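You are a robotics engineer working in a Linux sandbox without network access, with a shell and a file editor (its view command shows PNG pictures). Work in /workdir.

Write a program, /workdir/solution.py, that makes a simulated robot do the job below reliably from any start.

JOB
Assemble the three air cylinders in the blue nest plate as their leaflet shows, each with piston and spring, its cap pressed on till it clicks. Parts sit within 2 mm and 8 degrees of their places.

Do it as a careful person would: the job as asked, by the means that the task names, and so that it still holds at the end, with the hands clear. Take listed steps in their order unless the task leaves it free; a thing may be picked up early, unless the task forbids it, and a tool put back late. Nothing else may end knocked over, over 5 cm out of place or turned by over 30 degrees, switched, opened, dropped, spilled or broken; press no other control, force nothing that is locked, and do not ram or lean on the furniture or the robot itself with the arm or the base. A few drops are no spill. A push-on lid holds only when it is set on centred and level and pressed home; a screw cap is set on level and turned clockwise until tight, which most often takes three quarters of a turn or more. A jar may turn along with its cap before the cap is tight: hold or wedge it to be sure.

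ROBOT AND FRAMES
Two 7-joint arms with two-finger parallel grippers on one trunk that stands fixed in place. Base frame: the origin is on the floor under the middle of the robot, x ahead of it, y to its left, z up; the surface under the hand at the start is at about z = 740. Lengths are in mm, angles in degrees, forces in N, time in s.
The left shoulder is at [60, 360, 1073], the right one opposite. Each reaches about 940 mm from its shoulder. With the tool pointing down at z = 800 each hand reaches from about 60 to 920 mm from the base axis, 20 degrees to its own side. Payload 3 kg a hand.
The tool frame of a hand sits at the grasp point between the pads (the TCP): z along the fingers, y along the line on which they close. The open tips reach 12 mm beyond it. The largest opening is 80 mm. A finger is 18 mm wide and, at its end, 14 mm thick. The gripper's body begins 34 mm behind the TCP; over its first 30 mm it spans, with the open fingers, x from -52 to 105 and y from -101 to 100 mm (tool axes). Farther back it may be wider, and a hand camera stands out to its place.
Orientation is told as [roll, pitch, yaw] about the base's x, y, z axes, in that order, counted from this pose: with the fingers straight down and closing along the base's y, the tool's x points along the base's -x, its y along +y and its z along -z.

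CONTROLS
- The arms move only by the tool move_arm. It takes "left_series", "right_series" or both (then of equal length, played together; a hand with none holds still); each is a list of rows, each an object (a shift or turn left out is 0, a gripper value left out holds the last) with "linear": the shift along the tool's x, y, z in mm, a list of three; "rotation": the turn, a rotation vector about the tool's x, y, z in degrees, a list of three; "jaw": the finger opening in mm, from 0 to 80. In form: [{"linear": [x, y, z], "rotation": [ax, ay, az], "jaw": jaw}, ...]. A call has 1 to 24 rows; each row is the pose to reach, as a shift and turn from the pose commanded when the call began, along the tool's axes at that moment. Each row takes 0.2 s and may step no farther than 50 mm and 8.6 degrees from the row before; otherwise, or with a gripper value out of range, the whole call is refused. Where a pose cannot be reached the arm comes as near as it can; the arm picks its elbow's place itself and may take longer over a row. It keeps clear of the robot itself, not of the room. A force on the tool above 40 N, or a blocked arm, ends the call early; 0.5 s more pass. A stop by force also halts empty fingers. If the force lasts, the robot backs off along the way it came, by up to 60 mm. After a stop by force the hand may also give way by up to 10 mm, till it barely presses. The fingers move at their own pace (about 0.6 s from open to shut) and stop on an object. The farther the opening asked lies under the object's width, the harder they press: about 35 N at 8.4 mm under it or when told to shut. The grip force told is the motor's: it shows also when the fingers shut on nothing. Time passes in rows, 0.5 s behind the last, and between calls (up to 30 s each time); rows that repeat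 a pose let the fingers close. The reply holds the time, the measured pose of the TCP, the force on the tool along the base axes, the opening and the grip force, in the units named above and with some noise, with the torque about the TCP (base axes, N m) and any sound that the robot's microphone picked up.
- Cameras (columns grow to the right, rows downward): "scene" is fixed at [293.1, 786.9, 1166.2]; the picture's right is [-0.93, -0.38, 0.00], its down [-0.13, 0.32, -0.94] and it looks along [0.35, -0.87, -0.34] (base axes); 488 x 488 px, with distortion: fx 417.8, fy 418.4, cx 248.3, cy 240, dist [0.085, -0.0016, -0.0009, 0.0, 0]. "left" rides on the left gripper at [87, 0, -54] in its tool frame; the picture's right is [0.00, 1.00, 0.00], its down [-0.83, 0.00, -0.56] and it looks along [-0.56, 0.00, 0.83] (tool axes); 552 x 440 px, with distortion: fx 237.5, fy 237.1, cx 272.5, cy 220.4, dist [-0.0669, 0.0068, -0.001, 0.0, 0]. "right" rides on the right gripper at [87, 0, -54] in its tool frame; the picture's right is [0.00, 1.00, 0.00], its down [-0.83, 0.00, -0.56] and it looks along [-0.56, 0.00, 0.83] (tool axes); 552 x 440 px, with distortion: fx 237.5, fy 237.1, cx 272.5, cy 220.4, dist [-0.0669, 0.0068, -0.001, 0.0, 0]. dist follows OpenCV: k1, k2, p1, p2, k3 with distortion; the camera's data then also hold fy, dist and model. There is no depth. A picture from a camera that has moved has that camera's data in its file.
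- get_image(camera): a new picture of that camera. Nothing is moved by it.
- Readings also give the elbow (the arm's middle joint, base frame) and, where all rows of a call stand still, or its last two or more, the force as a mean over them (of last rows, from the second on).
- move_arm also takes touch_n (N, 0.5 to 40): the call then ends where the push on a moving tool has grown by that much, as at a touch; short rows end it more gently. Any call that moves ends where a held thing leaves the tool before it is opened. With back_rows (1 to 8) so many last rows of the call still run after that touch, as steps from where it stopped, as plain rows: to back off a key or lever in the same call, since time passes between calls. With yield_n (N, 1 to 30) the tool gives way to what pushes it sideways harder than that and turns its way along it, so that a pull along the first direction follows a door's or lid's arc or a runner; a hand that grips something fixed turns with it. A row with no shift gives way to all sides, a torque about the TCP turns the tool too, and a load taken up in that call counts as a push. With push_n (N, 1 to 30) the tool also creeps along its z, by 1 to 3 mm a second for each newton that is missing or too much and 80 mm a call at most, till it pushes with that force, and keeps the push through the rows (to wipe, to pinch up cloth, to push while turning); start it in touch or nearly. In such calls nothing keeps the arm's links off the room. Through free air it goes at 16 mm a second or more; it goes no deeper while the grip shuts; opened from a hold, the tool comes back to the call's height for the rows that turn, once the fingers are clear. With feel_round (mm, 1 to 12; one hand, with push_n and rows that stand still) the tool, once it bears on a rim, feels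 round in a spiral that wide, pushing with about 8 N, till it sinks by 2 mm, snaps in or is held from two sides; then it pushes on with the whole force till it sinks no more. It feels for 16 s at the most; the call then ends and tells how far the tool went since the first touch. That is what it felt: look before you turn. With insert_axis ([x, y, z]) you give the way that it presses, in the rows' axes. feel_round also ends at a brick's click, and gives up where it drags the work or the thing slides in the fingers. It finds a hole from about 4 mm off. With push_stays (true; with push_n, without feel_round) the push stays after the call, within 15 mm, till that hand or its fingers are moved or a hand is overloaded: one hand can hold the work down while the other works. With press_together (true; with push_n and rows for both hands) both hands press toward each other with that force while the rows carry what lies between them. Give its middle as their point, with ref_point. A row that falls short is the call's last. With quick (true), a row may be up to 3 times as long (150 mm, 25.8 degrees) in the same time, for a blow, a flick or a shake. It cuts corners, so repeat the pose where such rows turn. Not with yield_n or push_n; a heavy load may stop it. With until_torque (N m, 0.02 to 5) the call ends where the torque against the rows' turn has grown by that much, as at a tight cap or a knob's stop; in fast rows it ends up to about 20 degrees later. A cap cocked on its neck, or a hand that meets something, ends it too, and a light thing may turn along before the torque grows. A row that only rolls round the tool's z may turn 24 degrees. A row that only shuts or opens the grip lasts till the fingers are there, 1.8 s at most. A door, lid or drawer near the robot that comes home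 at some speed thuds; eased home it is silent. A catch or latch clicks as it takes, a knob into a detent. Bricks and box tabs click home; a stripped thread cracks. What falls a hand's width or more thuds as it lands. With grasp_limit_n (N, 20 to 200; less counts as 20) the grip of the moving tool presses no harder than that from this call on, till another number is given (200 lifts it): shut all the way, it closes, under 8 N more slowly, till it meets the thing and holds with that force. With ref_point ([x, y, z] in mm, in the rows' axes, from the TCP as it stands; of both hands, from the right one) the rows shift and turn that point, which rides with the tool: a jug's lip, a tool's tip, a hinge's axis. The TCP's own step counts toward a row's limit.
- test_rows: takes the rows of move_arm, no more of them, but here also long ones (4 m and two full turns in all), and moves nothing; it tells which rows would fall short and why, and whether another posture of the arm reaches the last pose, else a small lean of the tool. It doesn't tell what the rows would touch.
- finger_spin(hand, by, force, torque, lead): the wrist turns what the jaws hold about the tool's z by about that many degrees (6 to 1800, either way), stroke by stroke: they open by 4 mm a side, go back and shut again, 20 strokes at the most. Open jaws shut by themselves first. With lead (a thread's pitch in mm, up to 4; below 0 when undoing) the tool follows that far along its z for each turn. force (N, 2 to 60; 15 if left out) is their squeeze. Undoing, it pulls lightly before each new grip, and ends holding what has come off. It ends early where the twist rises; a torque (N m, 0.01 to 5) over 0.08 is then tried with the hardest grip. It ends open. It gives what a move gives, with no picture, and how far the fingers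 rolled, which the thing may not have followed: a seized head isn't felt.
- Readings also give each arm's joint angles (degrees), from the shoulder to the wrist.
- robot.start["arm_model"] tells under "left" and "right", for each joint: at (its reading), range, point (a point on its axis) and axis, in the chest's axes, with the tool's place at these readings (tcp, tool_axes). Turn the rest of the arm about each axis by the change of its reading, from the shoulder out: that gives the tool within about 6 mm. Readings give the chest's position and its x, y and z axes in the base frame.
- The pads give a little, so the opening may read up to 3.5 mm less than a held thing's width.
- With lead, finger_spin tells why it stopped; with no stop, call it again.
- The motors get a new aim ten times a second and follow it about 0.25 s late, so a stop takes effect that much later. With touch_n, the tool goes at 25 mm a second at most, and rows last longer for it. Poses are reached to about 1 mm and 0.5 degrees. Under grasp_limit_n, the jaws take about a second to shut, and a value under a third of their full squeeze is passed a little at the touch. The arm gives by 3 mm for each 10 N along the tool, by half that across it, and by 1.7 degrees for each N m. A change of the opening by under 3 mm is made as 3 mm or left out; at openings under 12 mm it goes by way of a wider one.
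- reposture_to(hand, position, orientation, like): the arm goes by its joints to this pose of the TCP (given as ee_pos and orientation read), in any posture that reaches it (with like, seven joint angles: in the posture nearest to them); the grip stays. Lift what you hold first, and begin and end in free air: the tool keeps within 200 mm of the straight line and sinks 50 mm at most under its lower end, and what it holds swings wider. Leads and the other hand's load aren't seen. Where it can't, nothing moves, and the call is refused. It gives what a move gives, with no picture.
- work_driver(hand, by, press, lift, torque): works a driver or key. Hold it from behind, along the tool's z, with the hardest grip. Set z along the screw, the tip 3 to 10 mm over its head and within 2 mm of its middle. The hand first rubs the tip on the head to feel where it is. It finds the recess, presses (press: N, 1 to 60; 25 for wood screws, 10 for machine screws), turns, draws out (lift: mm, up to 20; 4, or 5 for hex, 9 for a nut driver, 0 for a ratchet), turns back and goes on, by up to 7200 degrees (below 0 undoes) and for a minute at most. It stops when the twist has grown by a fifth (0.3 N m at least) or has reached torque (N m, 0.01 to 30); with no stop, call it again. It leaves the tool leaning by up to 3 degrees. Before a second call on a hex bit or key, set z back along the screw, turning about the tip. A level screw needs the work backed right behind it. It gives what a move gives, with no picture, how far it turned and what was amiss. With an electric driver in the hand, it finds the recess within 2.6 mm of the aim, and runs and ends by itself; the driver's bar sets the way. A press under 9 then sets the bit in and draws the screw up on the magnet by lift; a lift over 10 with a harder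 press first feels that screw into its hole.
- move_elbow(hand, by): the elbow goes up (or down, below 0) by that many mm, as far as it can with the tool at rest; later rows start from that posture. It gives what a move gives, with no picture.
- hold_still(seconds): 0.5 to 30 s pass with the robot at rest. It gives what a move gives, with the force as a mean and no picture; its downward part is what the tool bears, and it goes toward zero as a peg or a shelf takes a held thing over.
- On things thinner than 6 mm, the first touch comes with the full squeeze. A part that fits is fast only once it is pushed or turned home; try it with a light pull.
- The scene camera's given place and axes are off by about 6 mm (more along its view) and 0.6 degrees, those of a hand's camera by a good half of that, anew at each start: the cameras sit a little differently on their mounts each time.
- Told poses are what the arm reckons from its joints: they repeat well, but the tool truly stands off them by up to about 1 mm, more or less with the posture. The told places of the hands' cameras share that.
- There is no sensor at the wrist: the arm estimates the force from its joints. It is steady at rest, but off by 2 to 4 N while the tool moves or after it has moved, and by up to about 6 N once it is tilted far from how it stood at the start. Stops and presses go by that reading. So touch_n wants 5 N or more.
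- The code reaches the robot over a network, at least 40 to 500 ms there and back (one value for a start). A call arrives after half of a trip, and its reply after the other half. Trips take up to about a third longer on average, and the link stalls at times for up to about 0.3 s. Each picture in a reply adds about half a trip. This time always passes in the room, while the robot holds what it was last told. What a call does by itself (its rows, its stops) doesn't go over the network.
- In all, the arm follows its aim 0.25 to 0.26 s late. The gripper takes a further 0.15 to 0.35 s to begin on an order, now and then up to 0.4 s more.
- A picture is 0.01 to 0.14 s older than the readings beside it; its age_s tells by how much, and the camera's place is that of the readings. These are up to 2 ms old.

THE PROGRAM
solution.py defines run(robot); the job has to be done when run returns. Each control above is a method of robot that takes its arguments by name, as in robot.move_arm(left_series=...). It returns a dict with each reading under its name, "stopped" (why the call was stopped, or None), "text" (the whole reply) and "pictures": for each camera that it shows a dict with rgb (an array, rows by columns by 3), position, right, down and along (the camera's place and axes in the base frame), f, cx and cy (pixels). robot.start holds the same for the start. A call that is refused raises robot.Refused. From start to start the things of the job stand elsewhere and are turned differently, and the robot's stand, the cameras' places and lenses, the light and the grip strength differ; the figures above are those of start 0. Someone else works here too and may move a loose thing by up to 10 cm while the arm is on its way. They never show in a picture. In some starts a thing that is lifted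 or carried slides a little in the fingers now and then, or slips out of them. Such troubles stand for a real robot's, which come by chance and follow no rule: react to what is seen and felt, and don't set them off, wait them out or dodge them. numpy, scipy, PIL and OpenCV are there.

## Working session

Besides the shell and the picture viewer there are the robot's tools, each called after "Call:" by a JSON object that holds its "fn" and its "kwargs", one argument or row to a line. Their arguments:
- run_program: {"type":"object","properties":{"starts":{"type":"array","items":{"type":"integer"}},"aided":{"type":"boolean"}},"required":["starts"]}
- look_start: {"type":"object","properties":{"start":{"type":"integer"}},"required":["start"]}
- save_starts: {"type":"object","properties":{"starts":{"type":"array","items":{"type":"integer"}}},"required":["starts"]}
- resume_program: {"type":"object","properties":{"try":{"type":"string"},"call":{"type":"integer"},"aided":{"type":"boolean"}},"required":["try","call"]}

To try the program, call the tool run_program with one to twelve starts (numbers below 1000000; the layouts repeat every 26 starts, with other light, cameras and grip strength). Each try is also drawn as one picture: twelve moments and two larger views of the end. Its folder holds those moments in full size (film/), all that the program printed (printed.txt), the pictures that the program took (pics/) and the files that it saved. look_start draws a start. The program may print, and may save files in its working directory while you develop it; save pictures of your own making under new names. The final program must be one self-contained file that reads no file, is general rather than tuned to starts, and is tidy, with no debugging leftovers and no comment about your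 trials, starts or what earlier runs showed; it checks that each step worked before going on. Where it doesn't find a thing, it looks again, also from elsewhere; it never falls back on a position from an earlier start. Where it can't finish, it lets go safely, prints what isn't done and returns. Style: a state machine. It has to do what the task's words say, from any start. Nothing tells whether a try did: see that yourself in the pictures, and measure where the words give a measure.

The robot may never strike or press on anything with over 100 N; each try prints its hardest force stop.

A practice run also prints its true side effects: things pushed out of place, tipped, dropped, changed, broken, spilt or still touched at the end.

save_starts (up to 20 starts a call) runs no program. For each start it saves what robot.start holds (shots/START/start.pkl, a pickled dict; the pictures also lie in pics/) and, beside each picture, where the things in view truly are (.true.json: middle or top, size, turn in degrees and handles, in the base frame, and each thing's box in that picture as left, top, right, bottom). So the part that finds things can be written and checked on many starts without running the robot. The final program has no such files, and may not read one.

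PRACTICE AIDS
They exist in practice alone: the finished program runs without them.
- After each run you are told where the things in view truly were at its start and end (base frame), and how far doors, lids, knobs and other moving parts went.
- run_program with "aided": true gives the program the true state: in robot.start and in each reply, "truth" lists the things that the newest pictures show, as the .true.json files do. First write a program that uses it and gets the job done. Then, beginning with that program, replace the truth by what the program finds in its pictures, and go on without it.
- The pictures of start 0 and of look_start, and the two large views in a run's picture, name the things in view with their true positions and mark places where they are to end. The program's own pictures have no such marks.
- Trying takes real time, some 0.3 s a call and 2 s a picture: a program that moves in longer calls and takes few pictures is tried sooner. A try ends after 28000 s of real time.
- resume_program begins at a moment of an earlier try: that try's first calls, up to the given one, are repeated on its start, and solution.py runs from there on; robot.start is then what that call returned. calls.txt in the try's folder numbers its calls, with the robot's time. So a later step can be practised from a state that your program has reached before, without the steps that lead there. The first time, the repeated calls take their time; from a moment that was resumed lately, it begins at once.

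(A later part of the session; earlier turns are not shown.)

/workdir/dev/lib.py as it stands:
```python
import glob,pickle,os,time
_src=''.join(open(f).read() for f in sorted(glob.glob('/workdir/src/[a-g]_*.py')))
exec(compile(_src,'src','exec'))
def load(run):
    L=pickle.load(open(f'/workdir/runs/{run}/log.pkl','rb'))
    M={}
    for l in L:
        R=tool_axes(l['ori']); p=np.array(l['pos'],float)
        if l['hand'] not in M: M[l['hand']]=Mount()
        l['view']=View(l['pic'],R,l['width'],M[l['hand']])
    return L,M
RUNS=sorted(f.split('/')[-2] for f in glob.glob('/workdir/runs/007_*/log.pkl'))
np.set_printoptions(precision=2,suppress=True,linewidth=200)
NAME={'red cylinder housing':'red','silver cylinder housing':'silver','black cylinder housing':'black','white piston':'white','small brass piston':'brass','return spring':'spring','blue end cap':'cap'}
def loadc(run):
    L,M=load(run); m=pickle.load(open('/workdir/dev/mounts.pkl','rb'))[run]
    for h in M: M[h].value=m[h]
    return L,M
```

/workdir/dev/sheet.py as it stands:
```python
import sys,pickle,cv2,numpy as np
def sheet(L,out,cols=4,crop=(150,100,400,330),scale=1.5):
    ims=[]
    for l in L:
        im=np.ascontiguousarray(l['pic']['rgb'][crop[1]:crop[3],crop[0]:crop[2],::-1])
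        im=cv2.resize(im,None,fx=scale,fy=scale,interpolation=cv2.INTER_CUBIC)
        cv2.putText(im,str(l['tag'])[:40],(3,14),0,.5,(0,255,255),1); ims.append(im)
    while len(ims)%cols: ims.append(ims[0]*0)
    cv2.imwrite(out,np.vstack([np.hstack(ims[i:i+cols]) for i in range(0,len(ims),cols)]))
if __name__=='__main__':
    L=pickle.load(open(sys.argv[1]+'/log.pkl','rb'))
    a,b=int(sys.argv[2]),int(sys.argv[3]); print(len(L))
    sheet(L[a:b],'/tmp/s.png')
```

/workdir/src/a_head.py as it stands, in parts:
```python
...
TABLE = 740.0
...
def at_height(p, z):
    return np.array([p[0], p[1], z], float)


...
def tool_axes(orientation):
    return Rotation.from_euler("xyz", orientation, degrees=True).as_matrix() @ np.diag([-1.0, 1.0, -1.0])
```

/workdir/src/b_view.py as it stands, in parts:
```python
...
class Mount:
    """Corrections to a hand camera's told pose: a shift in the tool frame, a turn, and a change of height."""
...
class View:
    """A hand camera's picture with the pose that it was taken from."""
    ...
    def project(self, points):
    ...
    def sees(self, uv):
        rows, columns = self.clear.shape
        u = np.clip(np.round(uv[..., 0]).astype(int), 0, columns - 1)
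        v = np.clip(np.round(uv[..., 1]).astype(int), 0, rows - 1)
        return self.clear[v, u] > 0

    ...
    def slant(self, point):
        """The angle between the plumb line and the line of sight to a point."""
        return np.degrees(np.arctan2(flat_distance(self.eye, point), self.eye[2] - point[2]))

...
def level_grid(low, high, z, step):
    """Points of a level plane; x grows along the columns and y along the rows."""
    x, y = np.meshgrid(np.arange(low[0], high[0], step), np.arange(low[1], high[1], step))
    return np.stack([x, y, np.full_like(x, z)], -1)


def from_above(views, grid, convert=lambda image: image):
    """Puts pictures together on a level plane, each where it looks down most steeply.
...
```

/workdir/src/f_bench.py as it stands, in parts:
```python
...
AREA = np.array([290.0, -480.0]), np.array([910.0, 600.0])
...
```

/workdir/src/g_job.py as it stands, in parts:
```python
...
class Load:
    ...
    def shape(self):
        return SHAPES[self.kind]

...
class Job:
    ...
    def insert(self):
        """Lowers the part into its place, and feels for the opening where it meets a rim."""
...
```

Call:
{"fn": "run_program", "kwargs": {
  "starts": [8,26],
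  "aided": true
}}

```text
start 8: the program ran to its end; ended at 683 s after 423 calls; force stops 0; side effects: none; picture: runs/012_start8/film.png
truly, at the start (base frame, mm): blue nest plate middle [498.0, 93.0, 749.0], turned 105.0 degrees; red cylinder housing middle [664.0, 268.0, 752.0], turned -67.0 degrees; white piston middle [594.0, 54.0, 759.0], turned 60.0 degrees; return spring middle [591.0, 117.0, 746.0], turned -168.0 degrees; silver cylinder housing middle [562.0, 284.0, 752.0], turned 99.0 degrees; white piston middle [546.0, -76.0, 759.0], turned -54.0 degrees; return spring middle [671.0, 51.0, 746.0], turned -88.0 degrees; black cylinder housing middle [619.0, 174.0, 752.0], turned -7.0 degrees; small brass piston middle [631.0, -56.0, 759.0], turned -110.0 degrees; return spring middle [738.0, 146.0, 746.0], turned -87.0 degrees; blue end cap middle [749.0, 255.0, 746.0], turned -175.0 degrees; blue end cap middle [768.0, 339.0, 746.0], turned -101.0 degrees; blue end cap middle [404.0, 302.0, 746.0], turned -87.0 degrees; solenoid coil middle [592.0, 456.0, 754.0], turned -85.0 degrees; brass thumb nut middle [528.0, 515.0, 747.0], turned 90.0 degrees; solenoid coil middle [592.0, 514.0, 754.0], turned -102.0 degrees
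truly, at the end (base frame, mm): blue nest plate middle [498.0, 93.0, 749.0], turned 105.0 degrees; red cylinder housing middle [509.0, 31.0, 762.0], turned -96.0 degrees; white piston middle [509.0, 31.0, 772.0], turned 54.0 degrees; silver cylinder housing middle [493.0, 91.0, 762.0], turned 108.0 degrees; white piston middle [494.0, 91.0, 772.0], turned -43.0 degrees; black cylinder housing middle [477.0, 151.0, 762.0], turned -16.0 degrees; small brass piston middle [477.0, 151.0, 772.0], turned -101.0 degrees; blue end cap middle [493.0, 91.0, 777.0], turned 162.0 degrees; blue end cap middle [477.0, 151.0, 777.0], turned -116.0 degrees; blue end cap middle [509.0, 31.0, 777.0], turned -113.0 degrees; brass thumb nut middle [528.0, 575.0, 747.0], turned 90.0 degrees; brass thumb nut middle [528.0, 515.0, 747.0], turned 90.0 degrees; solenoid coil middle [592.0, 576.0, 754.0], turned -82.0 degrees; solenoid coil middle [592.0, 514.0, 754.0], turned -102.0 degrees; solenoid coil middle [592.0, 456.0, 754.0], turned -85.0 degrees; yellow coil cap middle [648.0, 575.0, 747.0], turned 90.0 degrees
 [1.3, 0.0, 0.9] w 38.0 6  
      call [ -0.12  -0.24 782.75] F [2.3, -0.6, -0.1] w 38.0 6  
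      call [ -0.12  -0.04 780.45] F [2.2, -1.6, -0.5] w 38.0 6  
      call [ -0.02  -0.14 778.75] F [1.4, -0.7, -0.4] w 38.0 6  
      call [  0.08  -0.14 776.55] F [0.3, -0.8, -0.5] w 38.0 6  
      call [  0.18  -0.04 772.55] F [0.3, -1.5, -1.6] w 38.0 6 stopped in row 5 (left hand): TOUCH 
[10] press left t=607 real=943  
      call [  0.38  -0.04 772.45] F [-0.2, -0.7, 1.3] w 38.0 12 stopped in row 7 (left hand): TOUCH 
      call [  0.78  -0.34 772.65] F [-1.1, 0.8, 0.5] w 37.8 18 stopped in row 10 (left hand): TOUCH 
      call [  0.54   0.03 771.26] F [-0.1, 1.1, 0.0] w 37.8 24 stopped in row 13 (left hand): TOUCH ['heard: snap']
[10] check left t=621 real=963  
[11] choose left t=623 real=965  
[11] inspect_part left t=623 real=965  cap [768.   340.63]
    locate#99 ['cap'] [768.24 341.   740.  ] d [0.24 0.38] score 0.96 slant 17 bias [ 0.15 -0.43 -0.87]
[11] grasp left t=626 real=968 yaw -12 lean 0 
    locate#100 ['cap'] [769.85 341.43 740.  ] d [1.62 0.43] score 0.90 slant 52 bias [ 0.42 -0.29 -0.62]
[11] carry left t=640 real=978  
    plate#101 [ 0.16 -0.01  0.14] 0.01 support 0.86
    locate#101 ['black'] [477.45 151.99 750.  ] d [-0.81 -0.  ] score 0.86 slant 15 bias [ 0.59 -0.69 -0.97]
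[11] insert left t=644 real=983 yaw -26 lean 0 
      call [  0.58   0.37 798.05] F [1.9, -1.3, 1.7] w 38.9 6  
      call [  0.38  -0.03 796.55] F [1.4, -0.5, 1.1] w 38.9 6  
      call [  0.08  -0.03 794.15] F [1.4, -0.5, 1.8] w 38.9 6  
      call [  0.38  -0.03 793.05] F [0.6, 0.0, -0.1] w 38.9 6  
      call [ -0.22   0.37 782.25] F [0.2, -1.8, 0.5] w 38.9 6  
      call [ -0.22   0.37 780.65] F [0.1, -1.4, 0.3] w 38.9 6  
      call [ -0.92  -0.53 778.25] F [0.5, -1.4, -0.7] w 38.9 6  
      call [  0.38   0.27 776.95] F [-0.6, -0.2, -1.0] w 38.9 6  
      call [  0.48   0.17 772.45] F [0.0, -0.2, 0.2] w 38.9 6 stopped in row 6 (left hand): TOUCH 
[11] press left t=661 real=1000  
      call [  0.91  -0.25 772.45] F [1.0, 0.9, 1.0] w 38.9 12 stopped in row 7 (left hand): TOUCH 
      call [  1.16  -0.27 772.25] F [0.7, -0.3, 3.3] w 38.9 18 stopped in row 11 (left hand): TOUCH 
      call [  1.16  -0.17 770.25] F [1.7, 0.5, 1.5] w 38.9 24 stopped in row 15 (left hand): TOUCH ['heard: snap']
[11] check left t=676 real=1022  
[12] choose left t=678 real=1023  
[12] finish left t=678 real=1023  
[12] report left t=683 real=1026  
All three cylinders are assembled.

start 26: the program ran to its end; ended at 746 s after 480 calls; force stops 0; side effects: none; picture: runs/012_start26/film.png
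truly, at the start (base frame, mm): blue nest plate middle [646.0, -231.0, 749.0], turned -80.0 degrees; red cylinder housing middle [684.0, 152.0, 752.0], turned 7.0 degrees; white piston middle [741.0, 188.0, 759.0], turned -95.0 degrees; return spring middle [722.0, 23.0, 746.0], turned 34.0 degrees; silver cylinder housing middle [605.0, 121.0, 752.0], turned -64.0 degrees; white piston middle [745.0, -138.0, 759.0], turned -69.0 degrees; return spring middle [507.0, -54.0, 746.0], turned 155.0 degrees; black cylinder housing middle [619.0, 293.0, 752.0], turned 151.0 degrees; small brass piston middle [646.0, -50.0, 759.0], turned -3.0 degrees; return spring middle [642.0, 62.0, 746.0], turned -55.0 degrees; blue end cap middle [579.0, -39.0, 746.0], turned 163.0 degrees; blue end cap middle [727.0, -62.0, 746.0], turned -36.0 degrees; blue end cap middle [580.0, 45.0, 746.0], turned -82.0 degrees; solenoid coil middle [642.0, 356.0, 754.0], turned -85.0 degrees; brass thumb nut middle [578.0, 415.0, 747.0], turned 90.0 degrees; solenoid coil middle [642.0, 414.0, 754.0], turned -102.0 degrees
truly, at the end (base frame, mm): blue nest plate middle [646.0, -231.0, 749.0], turned -80.0 degrees; red cylinder housing middle [641.0, -169.0, 762.0], turned -17.0 degrees; white piston middle [651.0, -231.0, 772.0], turned -141.0 degrees; return spring middle [662.0, -291.0, 765.0], turned 50.0 degrees; silver cylinder housing middle [651.0, -231.0, 762.0], turned -53.0 degrees; white piston middle [641.0, -169.0, 772.0], turned -68.0 degrees; black cylinder housing middle [662.0, -291.0, 762.0], turned 48.0 degrees; small brass piston middle [662.0, -291.0, 772.0], turned -25.0 degrees; blue end cap middle [641.0, -169.0, 777.0], turned -150.0 degrees; blue end cap middle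 [662.0, -291.0, 777.0], turned -124.0 degrees; blue end cap middle [651.0, -231.0, 777.0], turned -68.0 degrees
  
      call [  0.24   0.37 793.3 ] F [-0.9, 0.0, 0.0] w 38.8 6  
      call [ -0.06  -0.13 782.  ] F [-1.9, 0.1, 1.7] w 38.8 6  
      call [ -0.36  -0.13 780.6 ] F [-1.7, -0.8, 1.8] w 38.8 6  
      call [ -0.16  -0.23 777.9 ] F [-0.3, -0.1, 0.1] w 38.8 6  
      call [ -0.26  -0.13 777.  ] F [0.3, 0.4, 0.8] w 38.8 6  
      call [  0.44  -0.33 772.2 ] F [-0.5, 0.9, 3.9] w 38.8 6  
[10] press right t=677 real=1099  
      call [  0.81  -0.05 772.3 ] F [-0.6, 0.6, 2.0] w 38.8 12 stopped in row 8 (right hand): TOUCH 
      call [  0.82   0.07 772.3 ] F [-0.9, 0.2, 3.4] w 38.8 18 stopped in row 12 (right hand): TOUCH 
      call [  0.69   0.51 770.1 ] F [-2.0, -0.1, 2.4] w 38.8 24 stopped in row 16 (right hand): TOUCH ['heard: snap']
[10] check right t=691 real=1119  
[11] choose right t=693 real=1121  
[11] inspect_part right t=693 real=1121  cap [726.   -61.73]
    locate#104 ['cap'] [725.51 -62.23 740.  ] d [-0.49 -0.5 ] score 0.96 slant 15 bias [-0.62 -0.09  0.03]
[11] grasp right t=695 real=1123 yaw 54 lean 0 
    locate#105 ['cap'] [725.24 -62.33 740.  ] d [-0.28 -0.1 ] score 0.94 slant 49 bias [-0.58 -0.14  0.34]
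[11] carry right t=708 real=1133  
    plate#106 [0.2  0.13 0.06] -0.02 support 0.99
    locate#106 ['black'] [ 661.03 -291.19  750.  ] d [-0.74  0.43] score 0.75 slant 12 bias [-0.46  0.13  0.24]
[11] insert right t=712 real=1152 yaw -34 lean 0 
      call [ -0.23  -0.11 798.7 ] F [-0.7, 0.1, 0.7] w 38.8 6  
      call [ -0.13  -0.21 796.4 ] F [-0.7, 0.1, 2.3] w 38.8 6  
      call [ -0.03  -0.31 794.9 ] F [-0.3, 1.7, 1.9] w 38.8 6  
      call [  0.07  -0.11 792.1 ] F [-2.0, 0.5, -0.1] w 38.8 6  
      call [ -0.03  -0.61 783.2 ] F [-0.1, -0.2, 0.2] w 38.8 6  
      call [ -0.03  -0.31 780.6 ] F [-1.3, -0.3, 1.9] w 38.8 6  
      call [ -0.03  -0.21 778.3 ] F [-1.6, -0.3, 1.9] w 38.8 6  
      call [  0.17  -0.11 776.7 ] F [-1.1, -1.1, 1.4] w 38.8 6  
      call [  0.52   0.2  772.7 ] F [-1.8, 0.0, 5.6] w 38.8 6  
[11] press right t=727 real=1169  
      call [  0.86   0.01 772.8 ] F [-1.6, -0.5, 3.8] w 38.8 12 stopped in row 8 (right hand): TOUCH 
      call [  0.83   0.3  772.9 ] F [-2.1, 0.1, 3.3] w 38.8 18 stopped in row 12 (right hand): TOUCH 
      call [  1.01   0.02 771.1 ] F [-1.3, 1.8, 3.3] w 38.8 24 stopped in row 16 (right hand): TOUCH ['heard: snap']
[11] check right t=741 real=1187  
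[12] choose right t=743 real=1189  
[12] finish right t=743 real=1189  
[12] report right t=746 real=1191  
All three cylinders are assembled.
```

View /workdir/runs/012_start8/film.png

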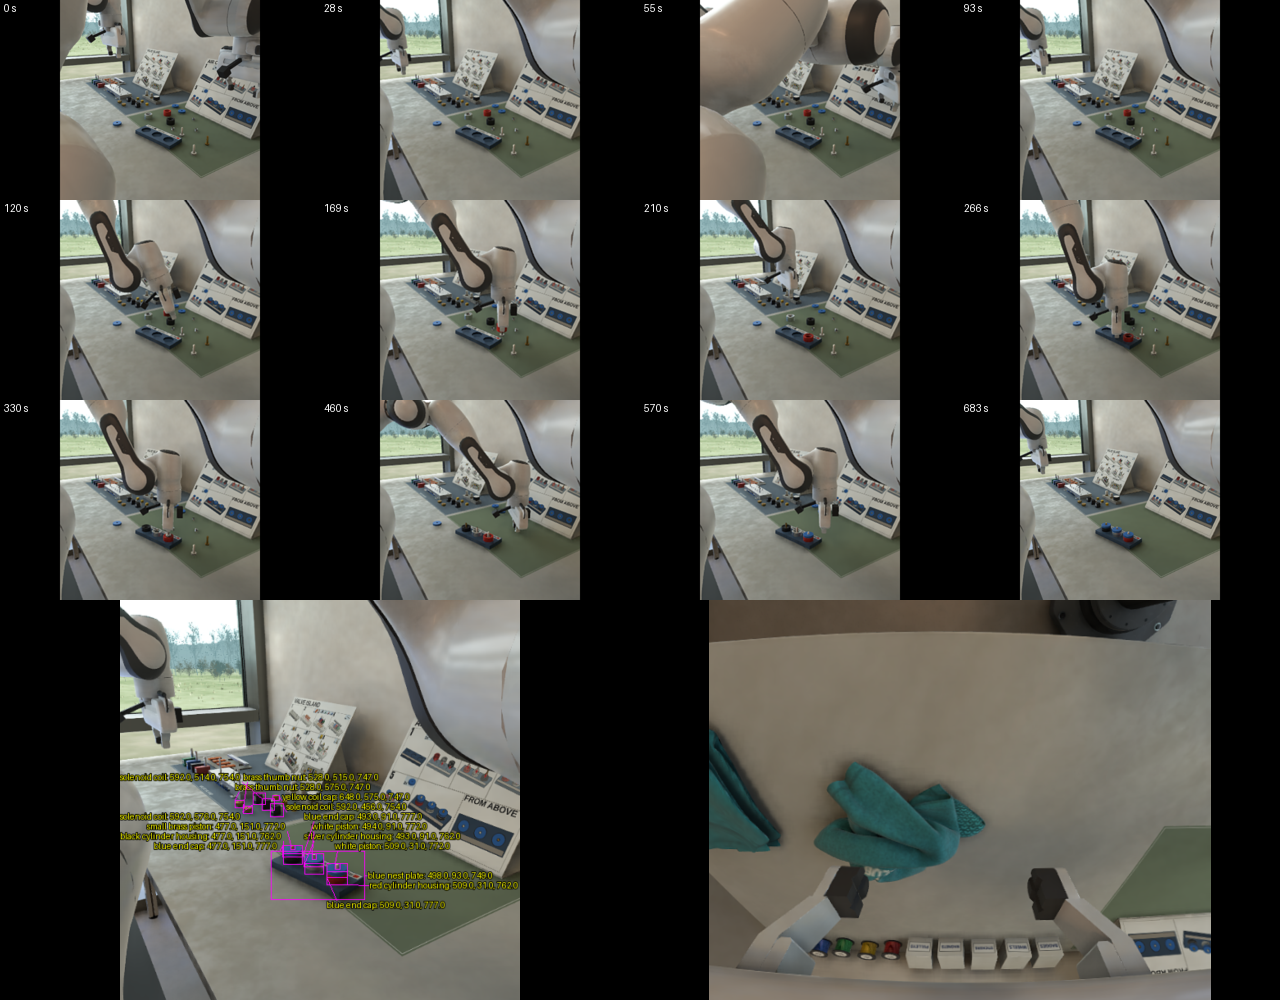

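```bash
cd /workdir; for r in 012_start8 012_start26; do echo $r; grep -E "SLID|!!|set_down|search|follow|TOUCH|thud" runs/$r/printed.txt | cut -c1-150; done; head -20 runs/012_start26/printed.txt | cut -c1-400
cat > dev/t_chk.py <<'E'
import sys; sys.path.insert(0,'dev')
from sheet import *
from lib import *
out=[]
for run in sys.argv[1:]:
    L=pickle.load(open(f'runs/{run}/log.pkl','rb'))
    for i,l in enumerate(L):
        if 'check' in l['tag'] and int(l['tag'].split()[0])>=3:
            m=Mount(); m.value=l['mount']; v=View(l['pic'],tool_axes(l['ori']),l['width'],m)
            u,w=np.round(v.project(at_height(l['target'],775))).astype(int)
            l=dict(l); l['pic']=dict(rgb=l['pic']['rgb'][w-55:w+55,u-55:u+55]); l['tag']='%d %s %.0f'%(i,l['tag'],v.slant(at_height(l['target'],775))); out.append(l)
sheet(out,'/tmp/s.png',cols=6,crop=(0,0,110,110),scale=2.3)
E
python3 dev/t_chk.py 012_start8 012_start26
```

```text
012_start8
      call [  0.13   0.45 749.95] F [-0.9, -1.8, 0.0] w 39.4 6 stopped in row 8 (left hand): TOUCH 
  !! Slipped [554.13 216.35 823.33] [554.13 216.35 823.33] stopped in row 3 (left hand): the held thing left the tool; the commanded pose is now the m
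[1] search left t=204 real=549  
[1] search left t=221 real=566  
      call [  0.62  -0.05 769.55] F [-0.1, 0.3, 0.8] w 6.8 6 stopped in row 5 (left hand): TOUCH 
      call [  0.91  -0.69 772.65] F [0.4, 1.4, 2.1] w 38.0 12 stopped in row 7 (left hand): TOUCH 
      call [  0.58  -0.47 771.95] F [2.0, -0.7, -0.4] w 38.0 18 stopped in row 12 (left hand): TOUCH ['heard: snap']
      call [  0.18  -0.04 772.55] F [0.3, -1.5, -1.6] w 38.0 6 stopped in row 5 (left hand): TOUCH 
      call [  0.38  -0.04 772.45] F [-0.2, -0.7, 1.3] w 38.0 12 stopped in row 7 (left hand): TOUCH 
      call [  0.78  -0.34 772.65] F [-1.1, 0.8, 0.5] w 37.8 18 stopped in row 10 (left hand): TOUCH 
      call [  0.54   0.03 771.26] F [-0.1, 1.1, 0.0] w 37.8 24 stopped in row 13 (left hand): TOUCH ['heard: snap']
      call [  0.48   0.17 772.45] F [0.0, -0.2, 0.2] w 38.9 6 stopped in row 6 (left hand): TOUCH 
      call [  0.91  -0.25 772.45] F [1.0, 0.9, 1.0] w 38.9 12 stopped in row 7 (left hand): TOUCH 
      call [  1.16  -0.27 772.25] F [0.7, -0.3, 3.3] w 38.9 18 stopped in row 11 (left hand): TOUCH 
      call [  1.16  -0.17 770.25] F [1.7, 0.5, 1.5] w 38.9 24 stopped in row 15 (left hand): TOUCH ['heard: snap']
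012_start26
      call [  0.31  -0.12 756.45] F [-1.2, 0.7, -1.1] w 39.2 6 stopped in row 5 (left hand): TOUCH 
      call [  0.31  -0.32 757.25] F [-0.8, -0.3, -1.4] w 39.2 6 stopped in row 5 (left hand): TOUCH 
      call [  0.48   0.15 750.25] F [-0.6, 0.3, -0.5] w 39.2 6 stopped in row 10 (left hand): TOUCH 
[2] set_down left t=247 real=626  
      call [-147.72  -68.68  740.2 ] F [-0.4, -0.6, -0.2] w 39.2 6 stopped in row 13 (left hand): TOUCH 
[2] search right t=268 real=640  
      call [  0.49   0.23 750.2 ] F [-1.1, 1.1, 1.0] w 39.2 6 stopped in row 9 (right hand): TOUCH 
[4] set_down left t=371 real=761  
      call [-286.02   51.69  739.9 ] F [-1.4, 0.4, -0.6] w 7.0 6 stopped in row 12 (left hand): TOUCH 
  !! Slipped [ 720.99 -284.19  817.54] [ 720.99 -284.19  817.54] stopped in row 14 (right hand): the held thing left the tool; the commanded pose is n
[8] search right t=553 real=932  
      call [  0.25   0.3  772.3 ] F [-2.7, -0.4, 1.9] w 38.8 12 stopped in row 9 (right hand): TOUCH 
      call [  0.37   0.18 772.1 ] F [-2.2, 0.2, 3.2] w 38.8 18 stopped in row 12 (right hand): TOUCH 
      call [  0.29   0.41 771.1 ] F [-1.6, 0.1, 0.1] w 38.8 24 stopped in row 15 (right hand): TOUCH ['heard: snap']
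      call [  0.81  -0.05 772.3 ] F [-0.6, 0.6, 2.0] w 38.8 12 stopped in row 8 (right hand): TOUCH 
      call [  0.82   0.07 772.3 ] F [-0.9, 0.2, 3.4] w 38.8 18 stopped in row 12 (right hand): TOUCH 
      call [  0.69   0.51 770.1 ] F [-2.0, -0.1, 2.4] w 38.8 24 stopped in row 16 (right hand): TOUCH ['heard: snap']
      call [  0.86   0.01 772.8 ] F [-1.6, -0.5, 3.8] w 38.8 12 stopped in row 8 (right hand): TOUCH 
      call [  0.83   0.3  772.9 ] F [-2.1, 0.1, 3.3] w 38.8 18 stopped in row 12 (right hand): TOUCH 
      call [  1.01   0.02 771.1 ] F [-1.3, 1.8, 3.3] w 38.8 24 stopped in row 16 (right hand): TOUCH ['heard: snap']
[0] survey left t=0 real=0  
[0] take_bearings right t=40 real=180  
    cal [-2.81  0.43  0.1   0.05  0.24  0.03  0.69] [ 645.87 -231.84  758.  ] -79.8 [0.97 0.98 0.98 0.99 0.97 0.99 0.99 0.99]
    cal [-3.38 -0.42  1.99  0.29  0.09 -0.17  1.01] [ 646.43 -231.72  758.  ] -79.9 [0.97 0.98 0.98 0.98 0.98 0.97 0.98 0.98]
    parts cap(726,-61)0.94 cap(579,-38)0.94 cap(579,45)0.94 red(683,151)0.95 silver(605,121)0.91 black(618,292)0.88 white(741,188)0.92 white(744,-139)0.91 brass(645,-51)0.79 spring(641,62)0.81 spring(720,22)0.76 spring(506,-54)0.74 spring(544,-33)0.47 spring(691,566)0.42 spring(545,12)0.34 spring(545,-10)0.31 spring(544,-46)0.31
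[0] choose left t=117 real=499  
[0] inspect_part left t=117 real=499  red [683.68 151.67]
    locate#41 ['black'] [684.07 152.17 740.  ] d [0.39 0.5 ] score 0.95 slant 12 bias [ 0.35 -0.51 -0.54]
[0] grasp left t=139 real=506 yaw -18 lean 0 
    locate#42 ['black'] [684.51 152.05 740.  ] d [ 0.45 -0.12] score 0.94 slant 48 bias [ 0.55 -0.51 -0.54]
[0] carry left t=151 real=512  
    plate#43 [-0.12  0.35  0.27] -0.01 support 0.99
    locate#43 ['pocket'] [ 640.39 -169.51  750.  ] d [ 0.05 -0.05] score 0.99 slant 27 bias [ 0.22 -0.36 -0.59]
[0] insert left t=155 real=515 yaw -42 lean 0 
      call [  0.21  -0.02 765.05] F [0.0, 0.7, -1.1] w 39.2 6  
      call [  0.21  -0.22 763.45] F [0.5, 0.9, -0.3] w 39.2 6  
      call [  0.31   0.08 761.45] F [0.1, 1.0, -0.5] w 39.2 6  
      call [  0.31   0.08 759.75] F [-0.1, 0.7, -0.7] w 39.2 6  
      call [  0.31  -0.12 756.45] F [-1.2, 0.7, -1.1] w 39.2 6 stopped in row 5 (left hand): TOUCH 
      call [  0.91   0.38 762.65] F [-0.5, -0.4, -0.5] w 39.2 6  
```

View /tmp/s.png

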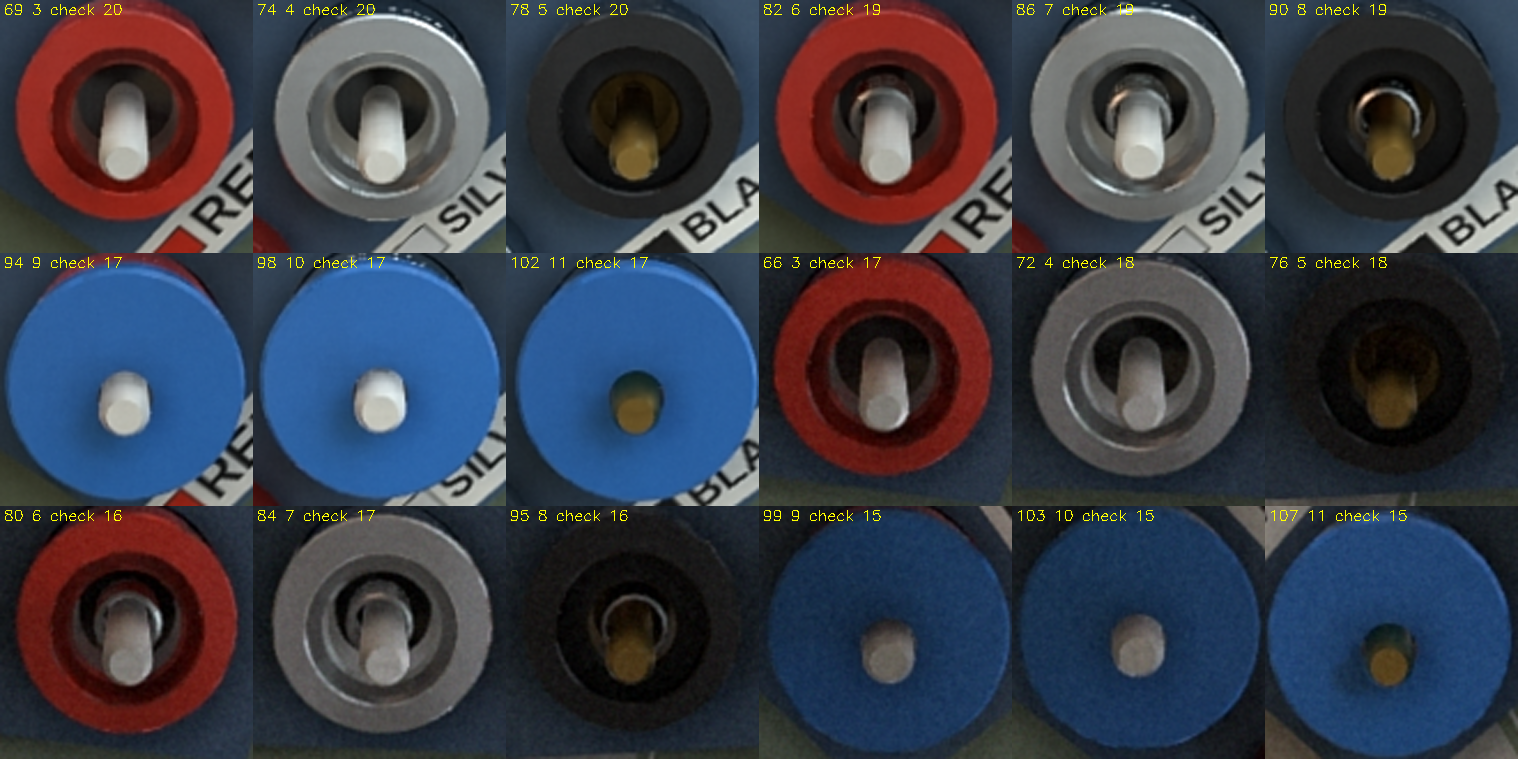

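```bash
cd /workdir; grep -B6 -A22 "Slipped" runs/012_start8/printed.txt | cut -c1-230; echo ------; grep -B4 -A10 "Slipped" runs/012_start26/printed.txt | cut -c1-230; echo -----; grep -A12 "^\[2\] set_down" runs/012_start26/printed.txt | cut -c1-230;  sed -n 16,36p runs/012_start26/printed.txt | cut -c1-130; grep -B12 -A3 "769.55" runs/012_start8/printed.txt | cut -c1-130
```

```text
[1] inspect_part left t=185 real=536  silver [562.   285.63]
    locate#45 ['black'] [562.34 285.72 740.  ] d [0.34 0.09] score 0.96 slant 15 bias [ 0.33 -0.55 -1.17]
[1] grasp left t=188 real=538 yaw -8 lean 0 
    locate#46 ['black'] [562.74 286.2  740.  ] d [0.39 0.48] score 0.91 slant 49 bias [ 0.53 -0.25 -0.77]
[1] carry left t=201 real=547  
      call [ -7.87 -68.99 799.6 ] F [-0.9, -1.0, -0.1] w 0.0  stopped in row 3 (left hand): the held thing left the tool; the commanded pose is now the measured one 
  !! Slipped [554.13 216.35 823.33] [554.13 216.35 823.33] stopped in row 3 (left hand): the held thing left the tool; the commanded pose is now the measured one
[1] let_go_of_nothing left t=202 real=548  
[1] search left t=204 real=549  
    plate#51 [-0.13 -0.21  0.02] 0.66 support 0.98
    parts cap(750,256)0.97 cap(768,340)0.95 cap(405,302)0.95 white(545,-77)0.92 white(594,55)0.86 brass(630,-55)0.82 spring(740,148)0.76 spring(671,51)0.75 spring(575,575)0.47 spring(593,586)0.43 spring(531,566)0.34 spring(594,520
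[1] choose left t=215 real=562  
[1] inspect_part left t=215 real=563  silver [559.13 260.64]
    locate#52 ['black'] [551.91 254.37 740.  ] d [-7.22 -6.27] score 0.02 slant 13 bias [ 0.65 -0.74 -0.72]
[1] search left t=221 real=566  
    plate#57 [ 0.05  0.2  -0.07] 0.64 support 0.97
    parts cap(750,256)0.97 cap(768,340)0.95 cap(405,302)0.95 white(545,-77)0.92 white(594,55)0.86 brass(630,-55)0.82 spring(740,148)0.76 spring(671,51)0.75 spring(575,575)0.47 spring(593,586)0.43 spring(531,566)0.34 spring(594,520
[1] choose left t=233 real=578  
[1] inspect_part left t=233 real=578  silver [496.13 240.64]
    locate#58 ['black'] [496.17 240.83 740.  ] d [0.04 0.19] score 0.93 slant 14 bias [ 0.32 -0.68 -0.87]
[1] grasp left t=238 real=581 yaw -45 lean 0 
    locate#59 ['black'] [496.2 241.  740. ] d [0.03 0.18] score 0.85 slant 50 bias [ 0.43 -0.49 -0.92]
[1] carry left t=252 real=590  
    plate#60 [0.22 0.39 0.21] 0.01 support 0.96
    locate#60 ['pocket'] [494.73  92.74 750.  ] d [-0.01  0.02] score 0.99 slant 17 bias [ 0.29 -0.21 -0.87]
[1] insert left t=254 real=595 yaw -32 lean 0 
      call [  0.14   0.25 766.25] F [-0.5, 0.9, 0.8] w 39.1 6  
      call [  0.14   0.15 763.45] F [-0.3, -0.9, 0.5] w 39.1 6  
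      call [  0.34   0.05 761.65] F [0.2, -2.2, -0.4] w 39.1 6  
------
[8] grasp right t=536 real=920 yaw 30 lean 0 
    locate#86 ['spring'] [724.89  24.15 740.  ] d [3.75 1.37] score 0.35 slant 51 bias [-0.31  0.11  0.14]
[8] carry right t=548 real=928  
      call [   0.48 -306.83  801.5 ] F [0.2, 1.3, 0.4] w 0.0  stopped in row 14 (right hand): the held thing left the tool; the commanded pose is now the measured one 
  !! Slipped [ 720.99 -284.19  817.54] [ 720.99 -284.19  817.54] stopped in row 14 (right hand): the held thing left the tool; the commanded pose is now the measured one
[8] let_go_of_nothing right t=551 real=930  
[8] search right t=553 real=932  
    plate#91 [ 0.23 -0.01 -0.54] 1.16 support 0.99
    parts cap(726,-61)0.94 cap(579,-38)0.94 cap(579,45)0.94 spring(544,-33)0.47 spring(691,566)0.42 spring(545,12)0.34 spring(545,-10)0.31 spring(544,-46)0.31 spring(720,-247)0.80
[8] choose right t=563 real=958  
[8] inspect_part right t=563 real=959  spring [ 720.98 -247.83]
    locate#92 ['spring'] [ 720.47 -247.43  740.  ] d [-0.5  0.4] score 0.88 slant 15 bias [-0.51  0.07  0.34]
[8] grasp right t=568 real=962 yaw 10 lean 0 
    locate#93 ['spring'] [ 720.48 -246.91  740.  ] d [0.01 0.52] score 0.36 slant 50 bias [-0.32  0.08  0.09]
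[8] carry right t=580 real=970  
-----
[2] set_down left t=247 real=626  
      call [-147.72  -68.68  740.2 ] F [-0.4, -0.6, -0.2] w 39.2 6 stopped in row 13 (left hand): TOUCH 
[2] choose left t=258 real=634  
[2] inspect_part right t=232 real=635  black [470.28 224.19]
    locate#53 ['black'] [474.2  221.52 740.  ] d [ 3.92 -2.67] score 0.04 slant 13 bias [-0.56  0.04  0.13]
[2] search right t=268 real=640  
    parts cap(726,-61)0.94 cap(579,-38)0.94 cap(579,45)0.94 white(741,188)0.92 white(744,-139)0.91 brass(645,-51)0.79 spring(641,62)0.81 spring(720,22)0.76 spring(506,-54)0.74 spring(544,-33)0.47 spring(691,566)0.42 spring(545,12)
[2] choose right t=278 real=665  
[2] inspect_part right t=278 real=665  black [432.28 157.19]
    locate#59 ['black'] [432.71 156.43 740.  ] d [ 0.43 -0.76] score 0.95 slant 13 bias [-0.41  0.01  0.09]
[2] grasp right t=283 real=668 yaw 54 lean 0 
    locate#60 ['black'] [432.82 156.17 740.  ] d [ 0.11 -0.26] score 0.87 slant 47 bias [-0.31 -0.19  0.19]
[2] carry right t=294 real=689  
      call [  0.21  -0.22 763.45] F [0.5, 0.9, -0.3] w 39.2 6  
      call [  0.31   0.08 761.45] F [0.1, 1.0, -0.5] w 39.2 6  
      call [  0.31   0.08 759.75] F [-0.1, 0.7, -0.7] w 39.2 6  
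      call [  0.31  -0.12 756.45] F [-1.2, 0.7, -1.1] w 39.2 6 stopped in row 5 (left hand): TOUCH 
      call [  0.91   0.38 762.65] F [-0.5, -0.4, -0.5] w 39.2 6  
      call [  0.71   0.18 761.75] F [-0.1, 0.0, -0.5] w 39.2 6  
      call [  0.71   0.28 760.35] F [-0.1, -0.2, -0.9] w 39.2 6  
      call [  0.31  -0.32 757.25] F [-0.8, -0.3, -1.4] w 39.2 6 stopped in row 5 (left hand): TOUCH 
      call [  0.41   0.18 763.35] F [-0.6, -1.1, 0.7] w 39.2 6  
      call [  0.31  -0.02 761.45] F [-1.0, -0.9, -0.8] w 39.2 6  
      call [ -0.09   0.98 759.75] F [-0.7, -1.0, -1.0] w 39.2 6  
      call [  0.48   0.15 750.25] F [-0.6, 0.3, -0.5] w 39.2 6 stopped in row 10 (left hand): TOUCH 
[0] release left t=179 real=535  
[0] check left t=182 real=536  
[1] choose left t=186 real=539  
[1] inspect_part right t=82 real=540  silver [605.   121.68]
    locate#47 ['black'] [604.79 120.44 740.  ] d [-0.21 -1.24] score 0.96 slant 12 bias [-0.6  -0.26  0.19]
[1] grasp right t=197 real=554 yaw 41 lean 0 
    locate#48 ['black'] [604.69 120.4  740.  ] d [-0.1  -0.04] score 0.91 slant 48 bias [-0.43 -0.19  0.24]
[1] carry right t=209 real=562  
    plate#49 [-0.48 -0.39 -0.28] 0.06 support 0.99
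[4] inspect_part left t=340 real=666  white [545.   -77.03]
    locate#70 ['white'] [547.44 -75.72 740.  ] d [2.44 1.31] score 0.93 slant 17 bias [ 0.16 -0.54 -0.77]
[4] grasp left t=342 real=668 yaw -42 lean 0 
    locate#71 ['white'] [546.95 -74.94 740.  ] d [-0.48  0.78] score 0.89 slant 44 bias [ 0.26 -0.64 -0.87]
[4] carry left t=354 real=676  
    plate#72 [0.08 0.2  0.09] 0.02 support 0.96
    locate#72 ['black'] [494.74  92.33 750.  ] d [-0.03 -0.33] score 0.90 slant 15 bias [ 0.6   0.   -0.73]
[4] insert left t=356 real=679 yaw -32 lean 0 
      call [  0.22  -0.35 779.05] F [-0.1, 0.4, 0.0] w 6.8 6  
      call [  0.12  -0.35 776.05] F [0.3, 0.8, 0.4] w 6.8 6  
      call [  0.22  -0.15 774.55] F [0.7, 0.7, 1.0] w 6.8 6  
      call [  0.02  -0.35 773.05] F [1.5, -0.5, -0.1] w 6.8 6  
      call [  0.62  -0.05 769.55] F [-0.1, 0.3, 0.8] w 6.8 6 stopped in row 5 (left hand): TOUCH 
      call [  0.22  -0.05 775.15] F [0.4, 1.7, 1.0] w 6.8 6  
      call [  0.32   0.15 772.25] F [0.8, 1.4, 2.2] w 6.8 6  
      call [  0.52  -0.35 752.75] F [-0.1, 0.7, 3.1] w 6.8 6  
```

```bash
cd /workdir; cat > dev/t_ly.py <<'E'
import sys; sys.path.insert(0,'dev')
from sheet import *
from lib import *
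L=pickle.load(open('runs/010_start8/log.pkl','rb'))
def view(l):
    m=Mount(); m.value=l['mount']; return View(l['pic'],tool_axes(l['ori']),l['width'],m)
out=[]
for i in list(range(122,127))+list(range(141,146)):
    l=L[i]; v=view(l)
    for t in l['truth']:
        if 'spring' in t['name'] and t['tilt']>40:
            c=np.array(t['centre'],float); u,w=np.round(v.project(c)).astype(int)
            if v.sees(v.project(c)) and 20<u<530 and 20<w<420:
                out.append(dict(pic=dict(rgb=l['pic']['rgb'][w-20:w+20,u-20:u+20]),tag='%d %.0f %s'%(i,v.slant(c),c[:2]))); last=t
print(last)
sheet(out[:12],'/tmp/s.png',cols=6,crop=(0,0,40,40),scale=5)
ims=[]
for run in ('012_start8','012_start26'):
    L=pickle.load(open(f'runs/{run}/log.pkl','rb'))
    M={l['hand']:l['mount'] for l in L}
    vs=[]
    for l in L[:34]:
        l['mount']=M[l['hand']]
        vs.append(view(l))
    vs=vs[:21]+vs[29:33]
    g=level_grid(*AREA,TABLE+3,1.5)
    im=from_above(vs,g); c=from_above(vs,g,stand_out)[...,0]
    c=(cv2.blur(c,(5,5))>0.3)
    ims+= [im[...,::-1].astype(np.uint8), np.dstack([c*255]*3).astype(np.uint8)]
a=np.hstack(ims); b=cv2.imread('/tmp/s.png'); b=cv2.copyMakeBorder(b,0,0,0,a.shape[1]-b.shape[1],0)
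cv2.imwrite('/tmp/s.png',np.vstack([b,a]))
E
python3 dev/t_ly.py
```

```text
{'name': 'return spring', 'centre': [584.0, 82.0, 746.0], 'size': [13.0, 13.0, 12.0], 'yaw': -95.0, 'tilt': 90, 'foot_top_z': [738.0, 754.0]}
```

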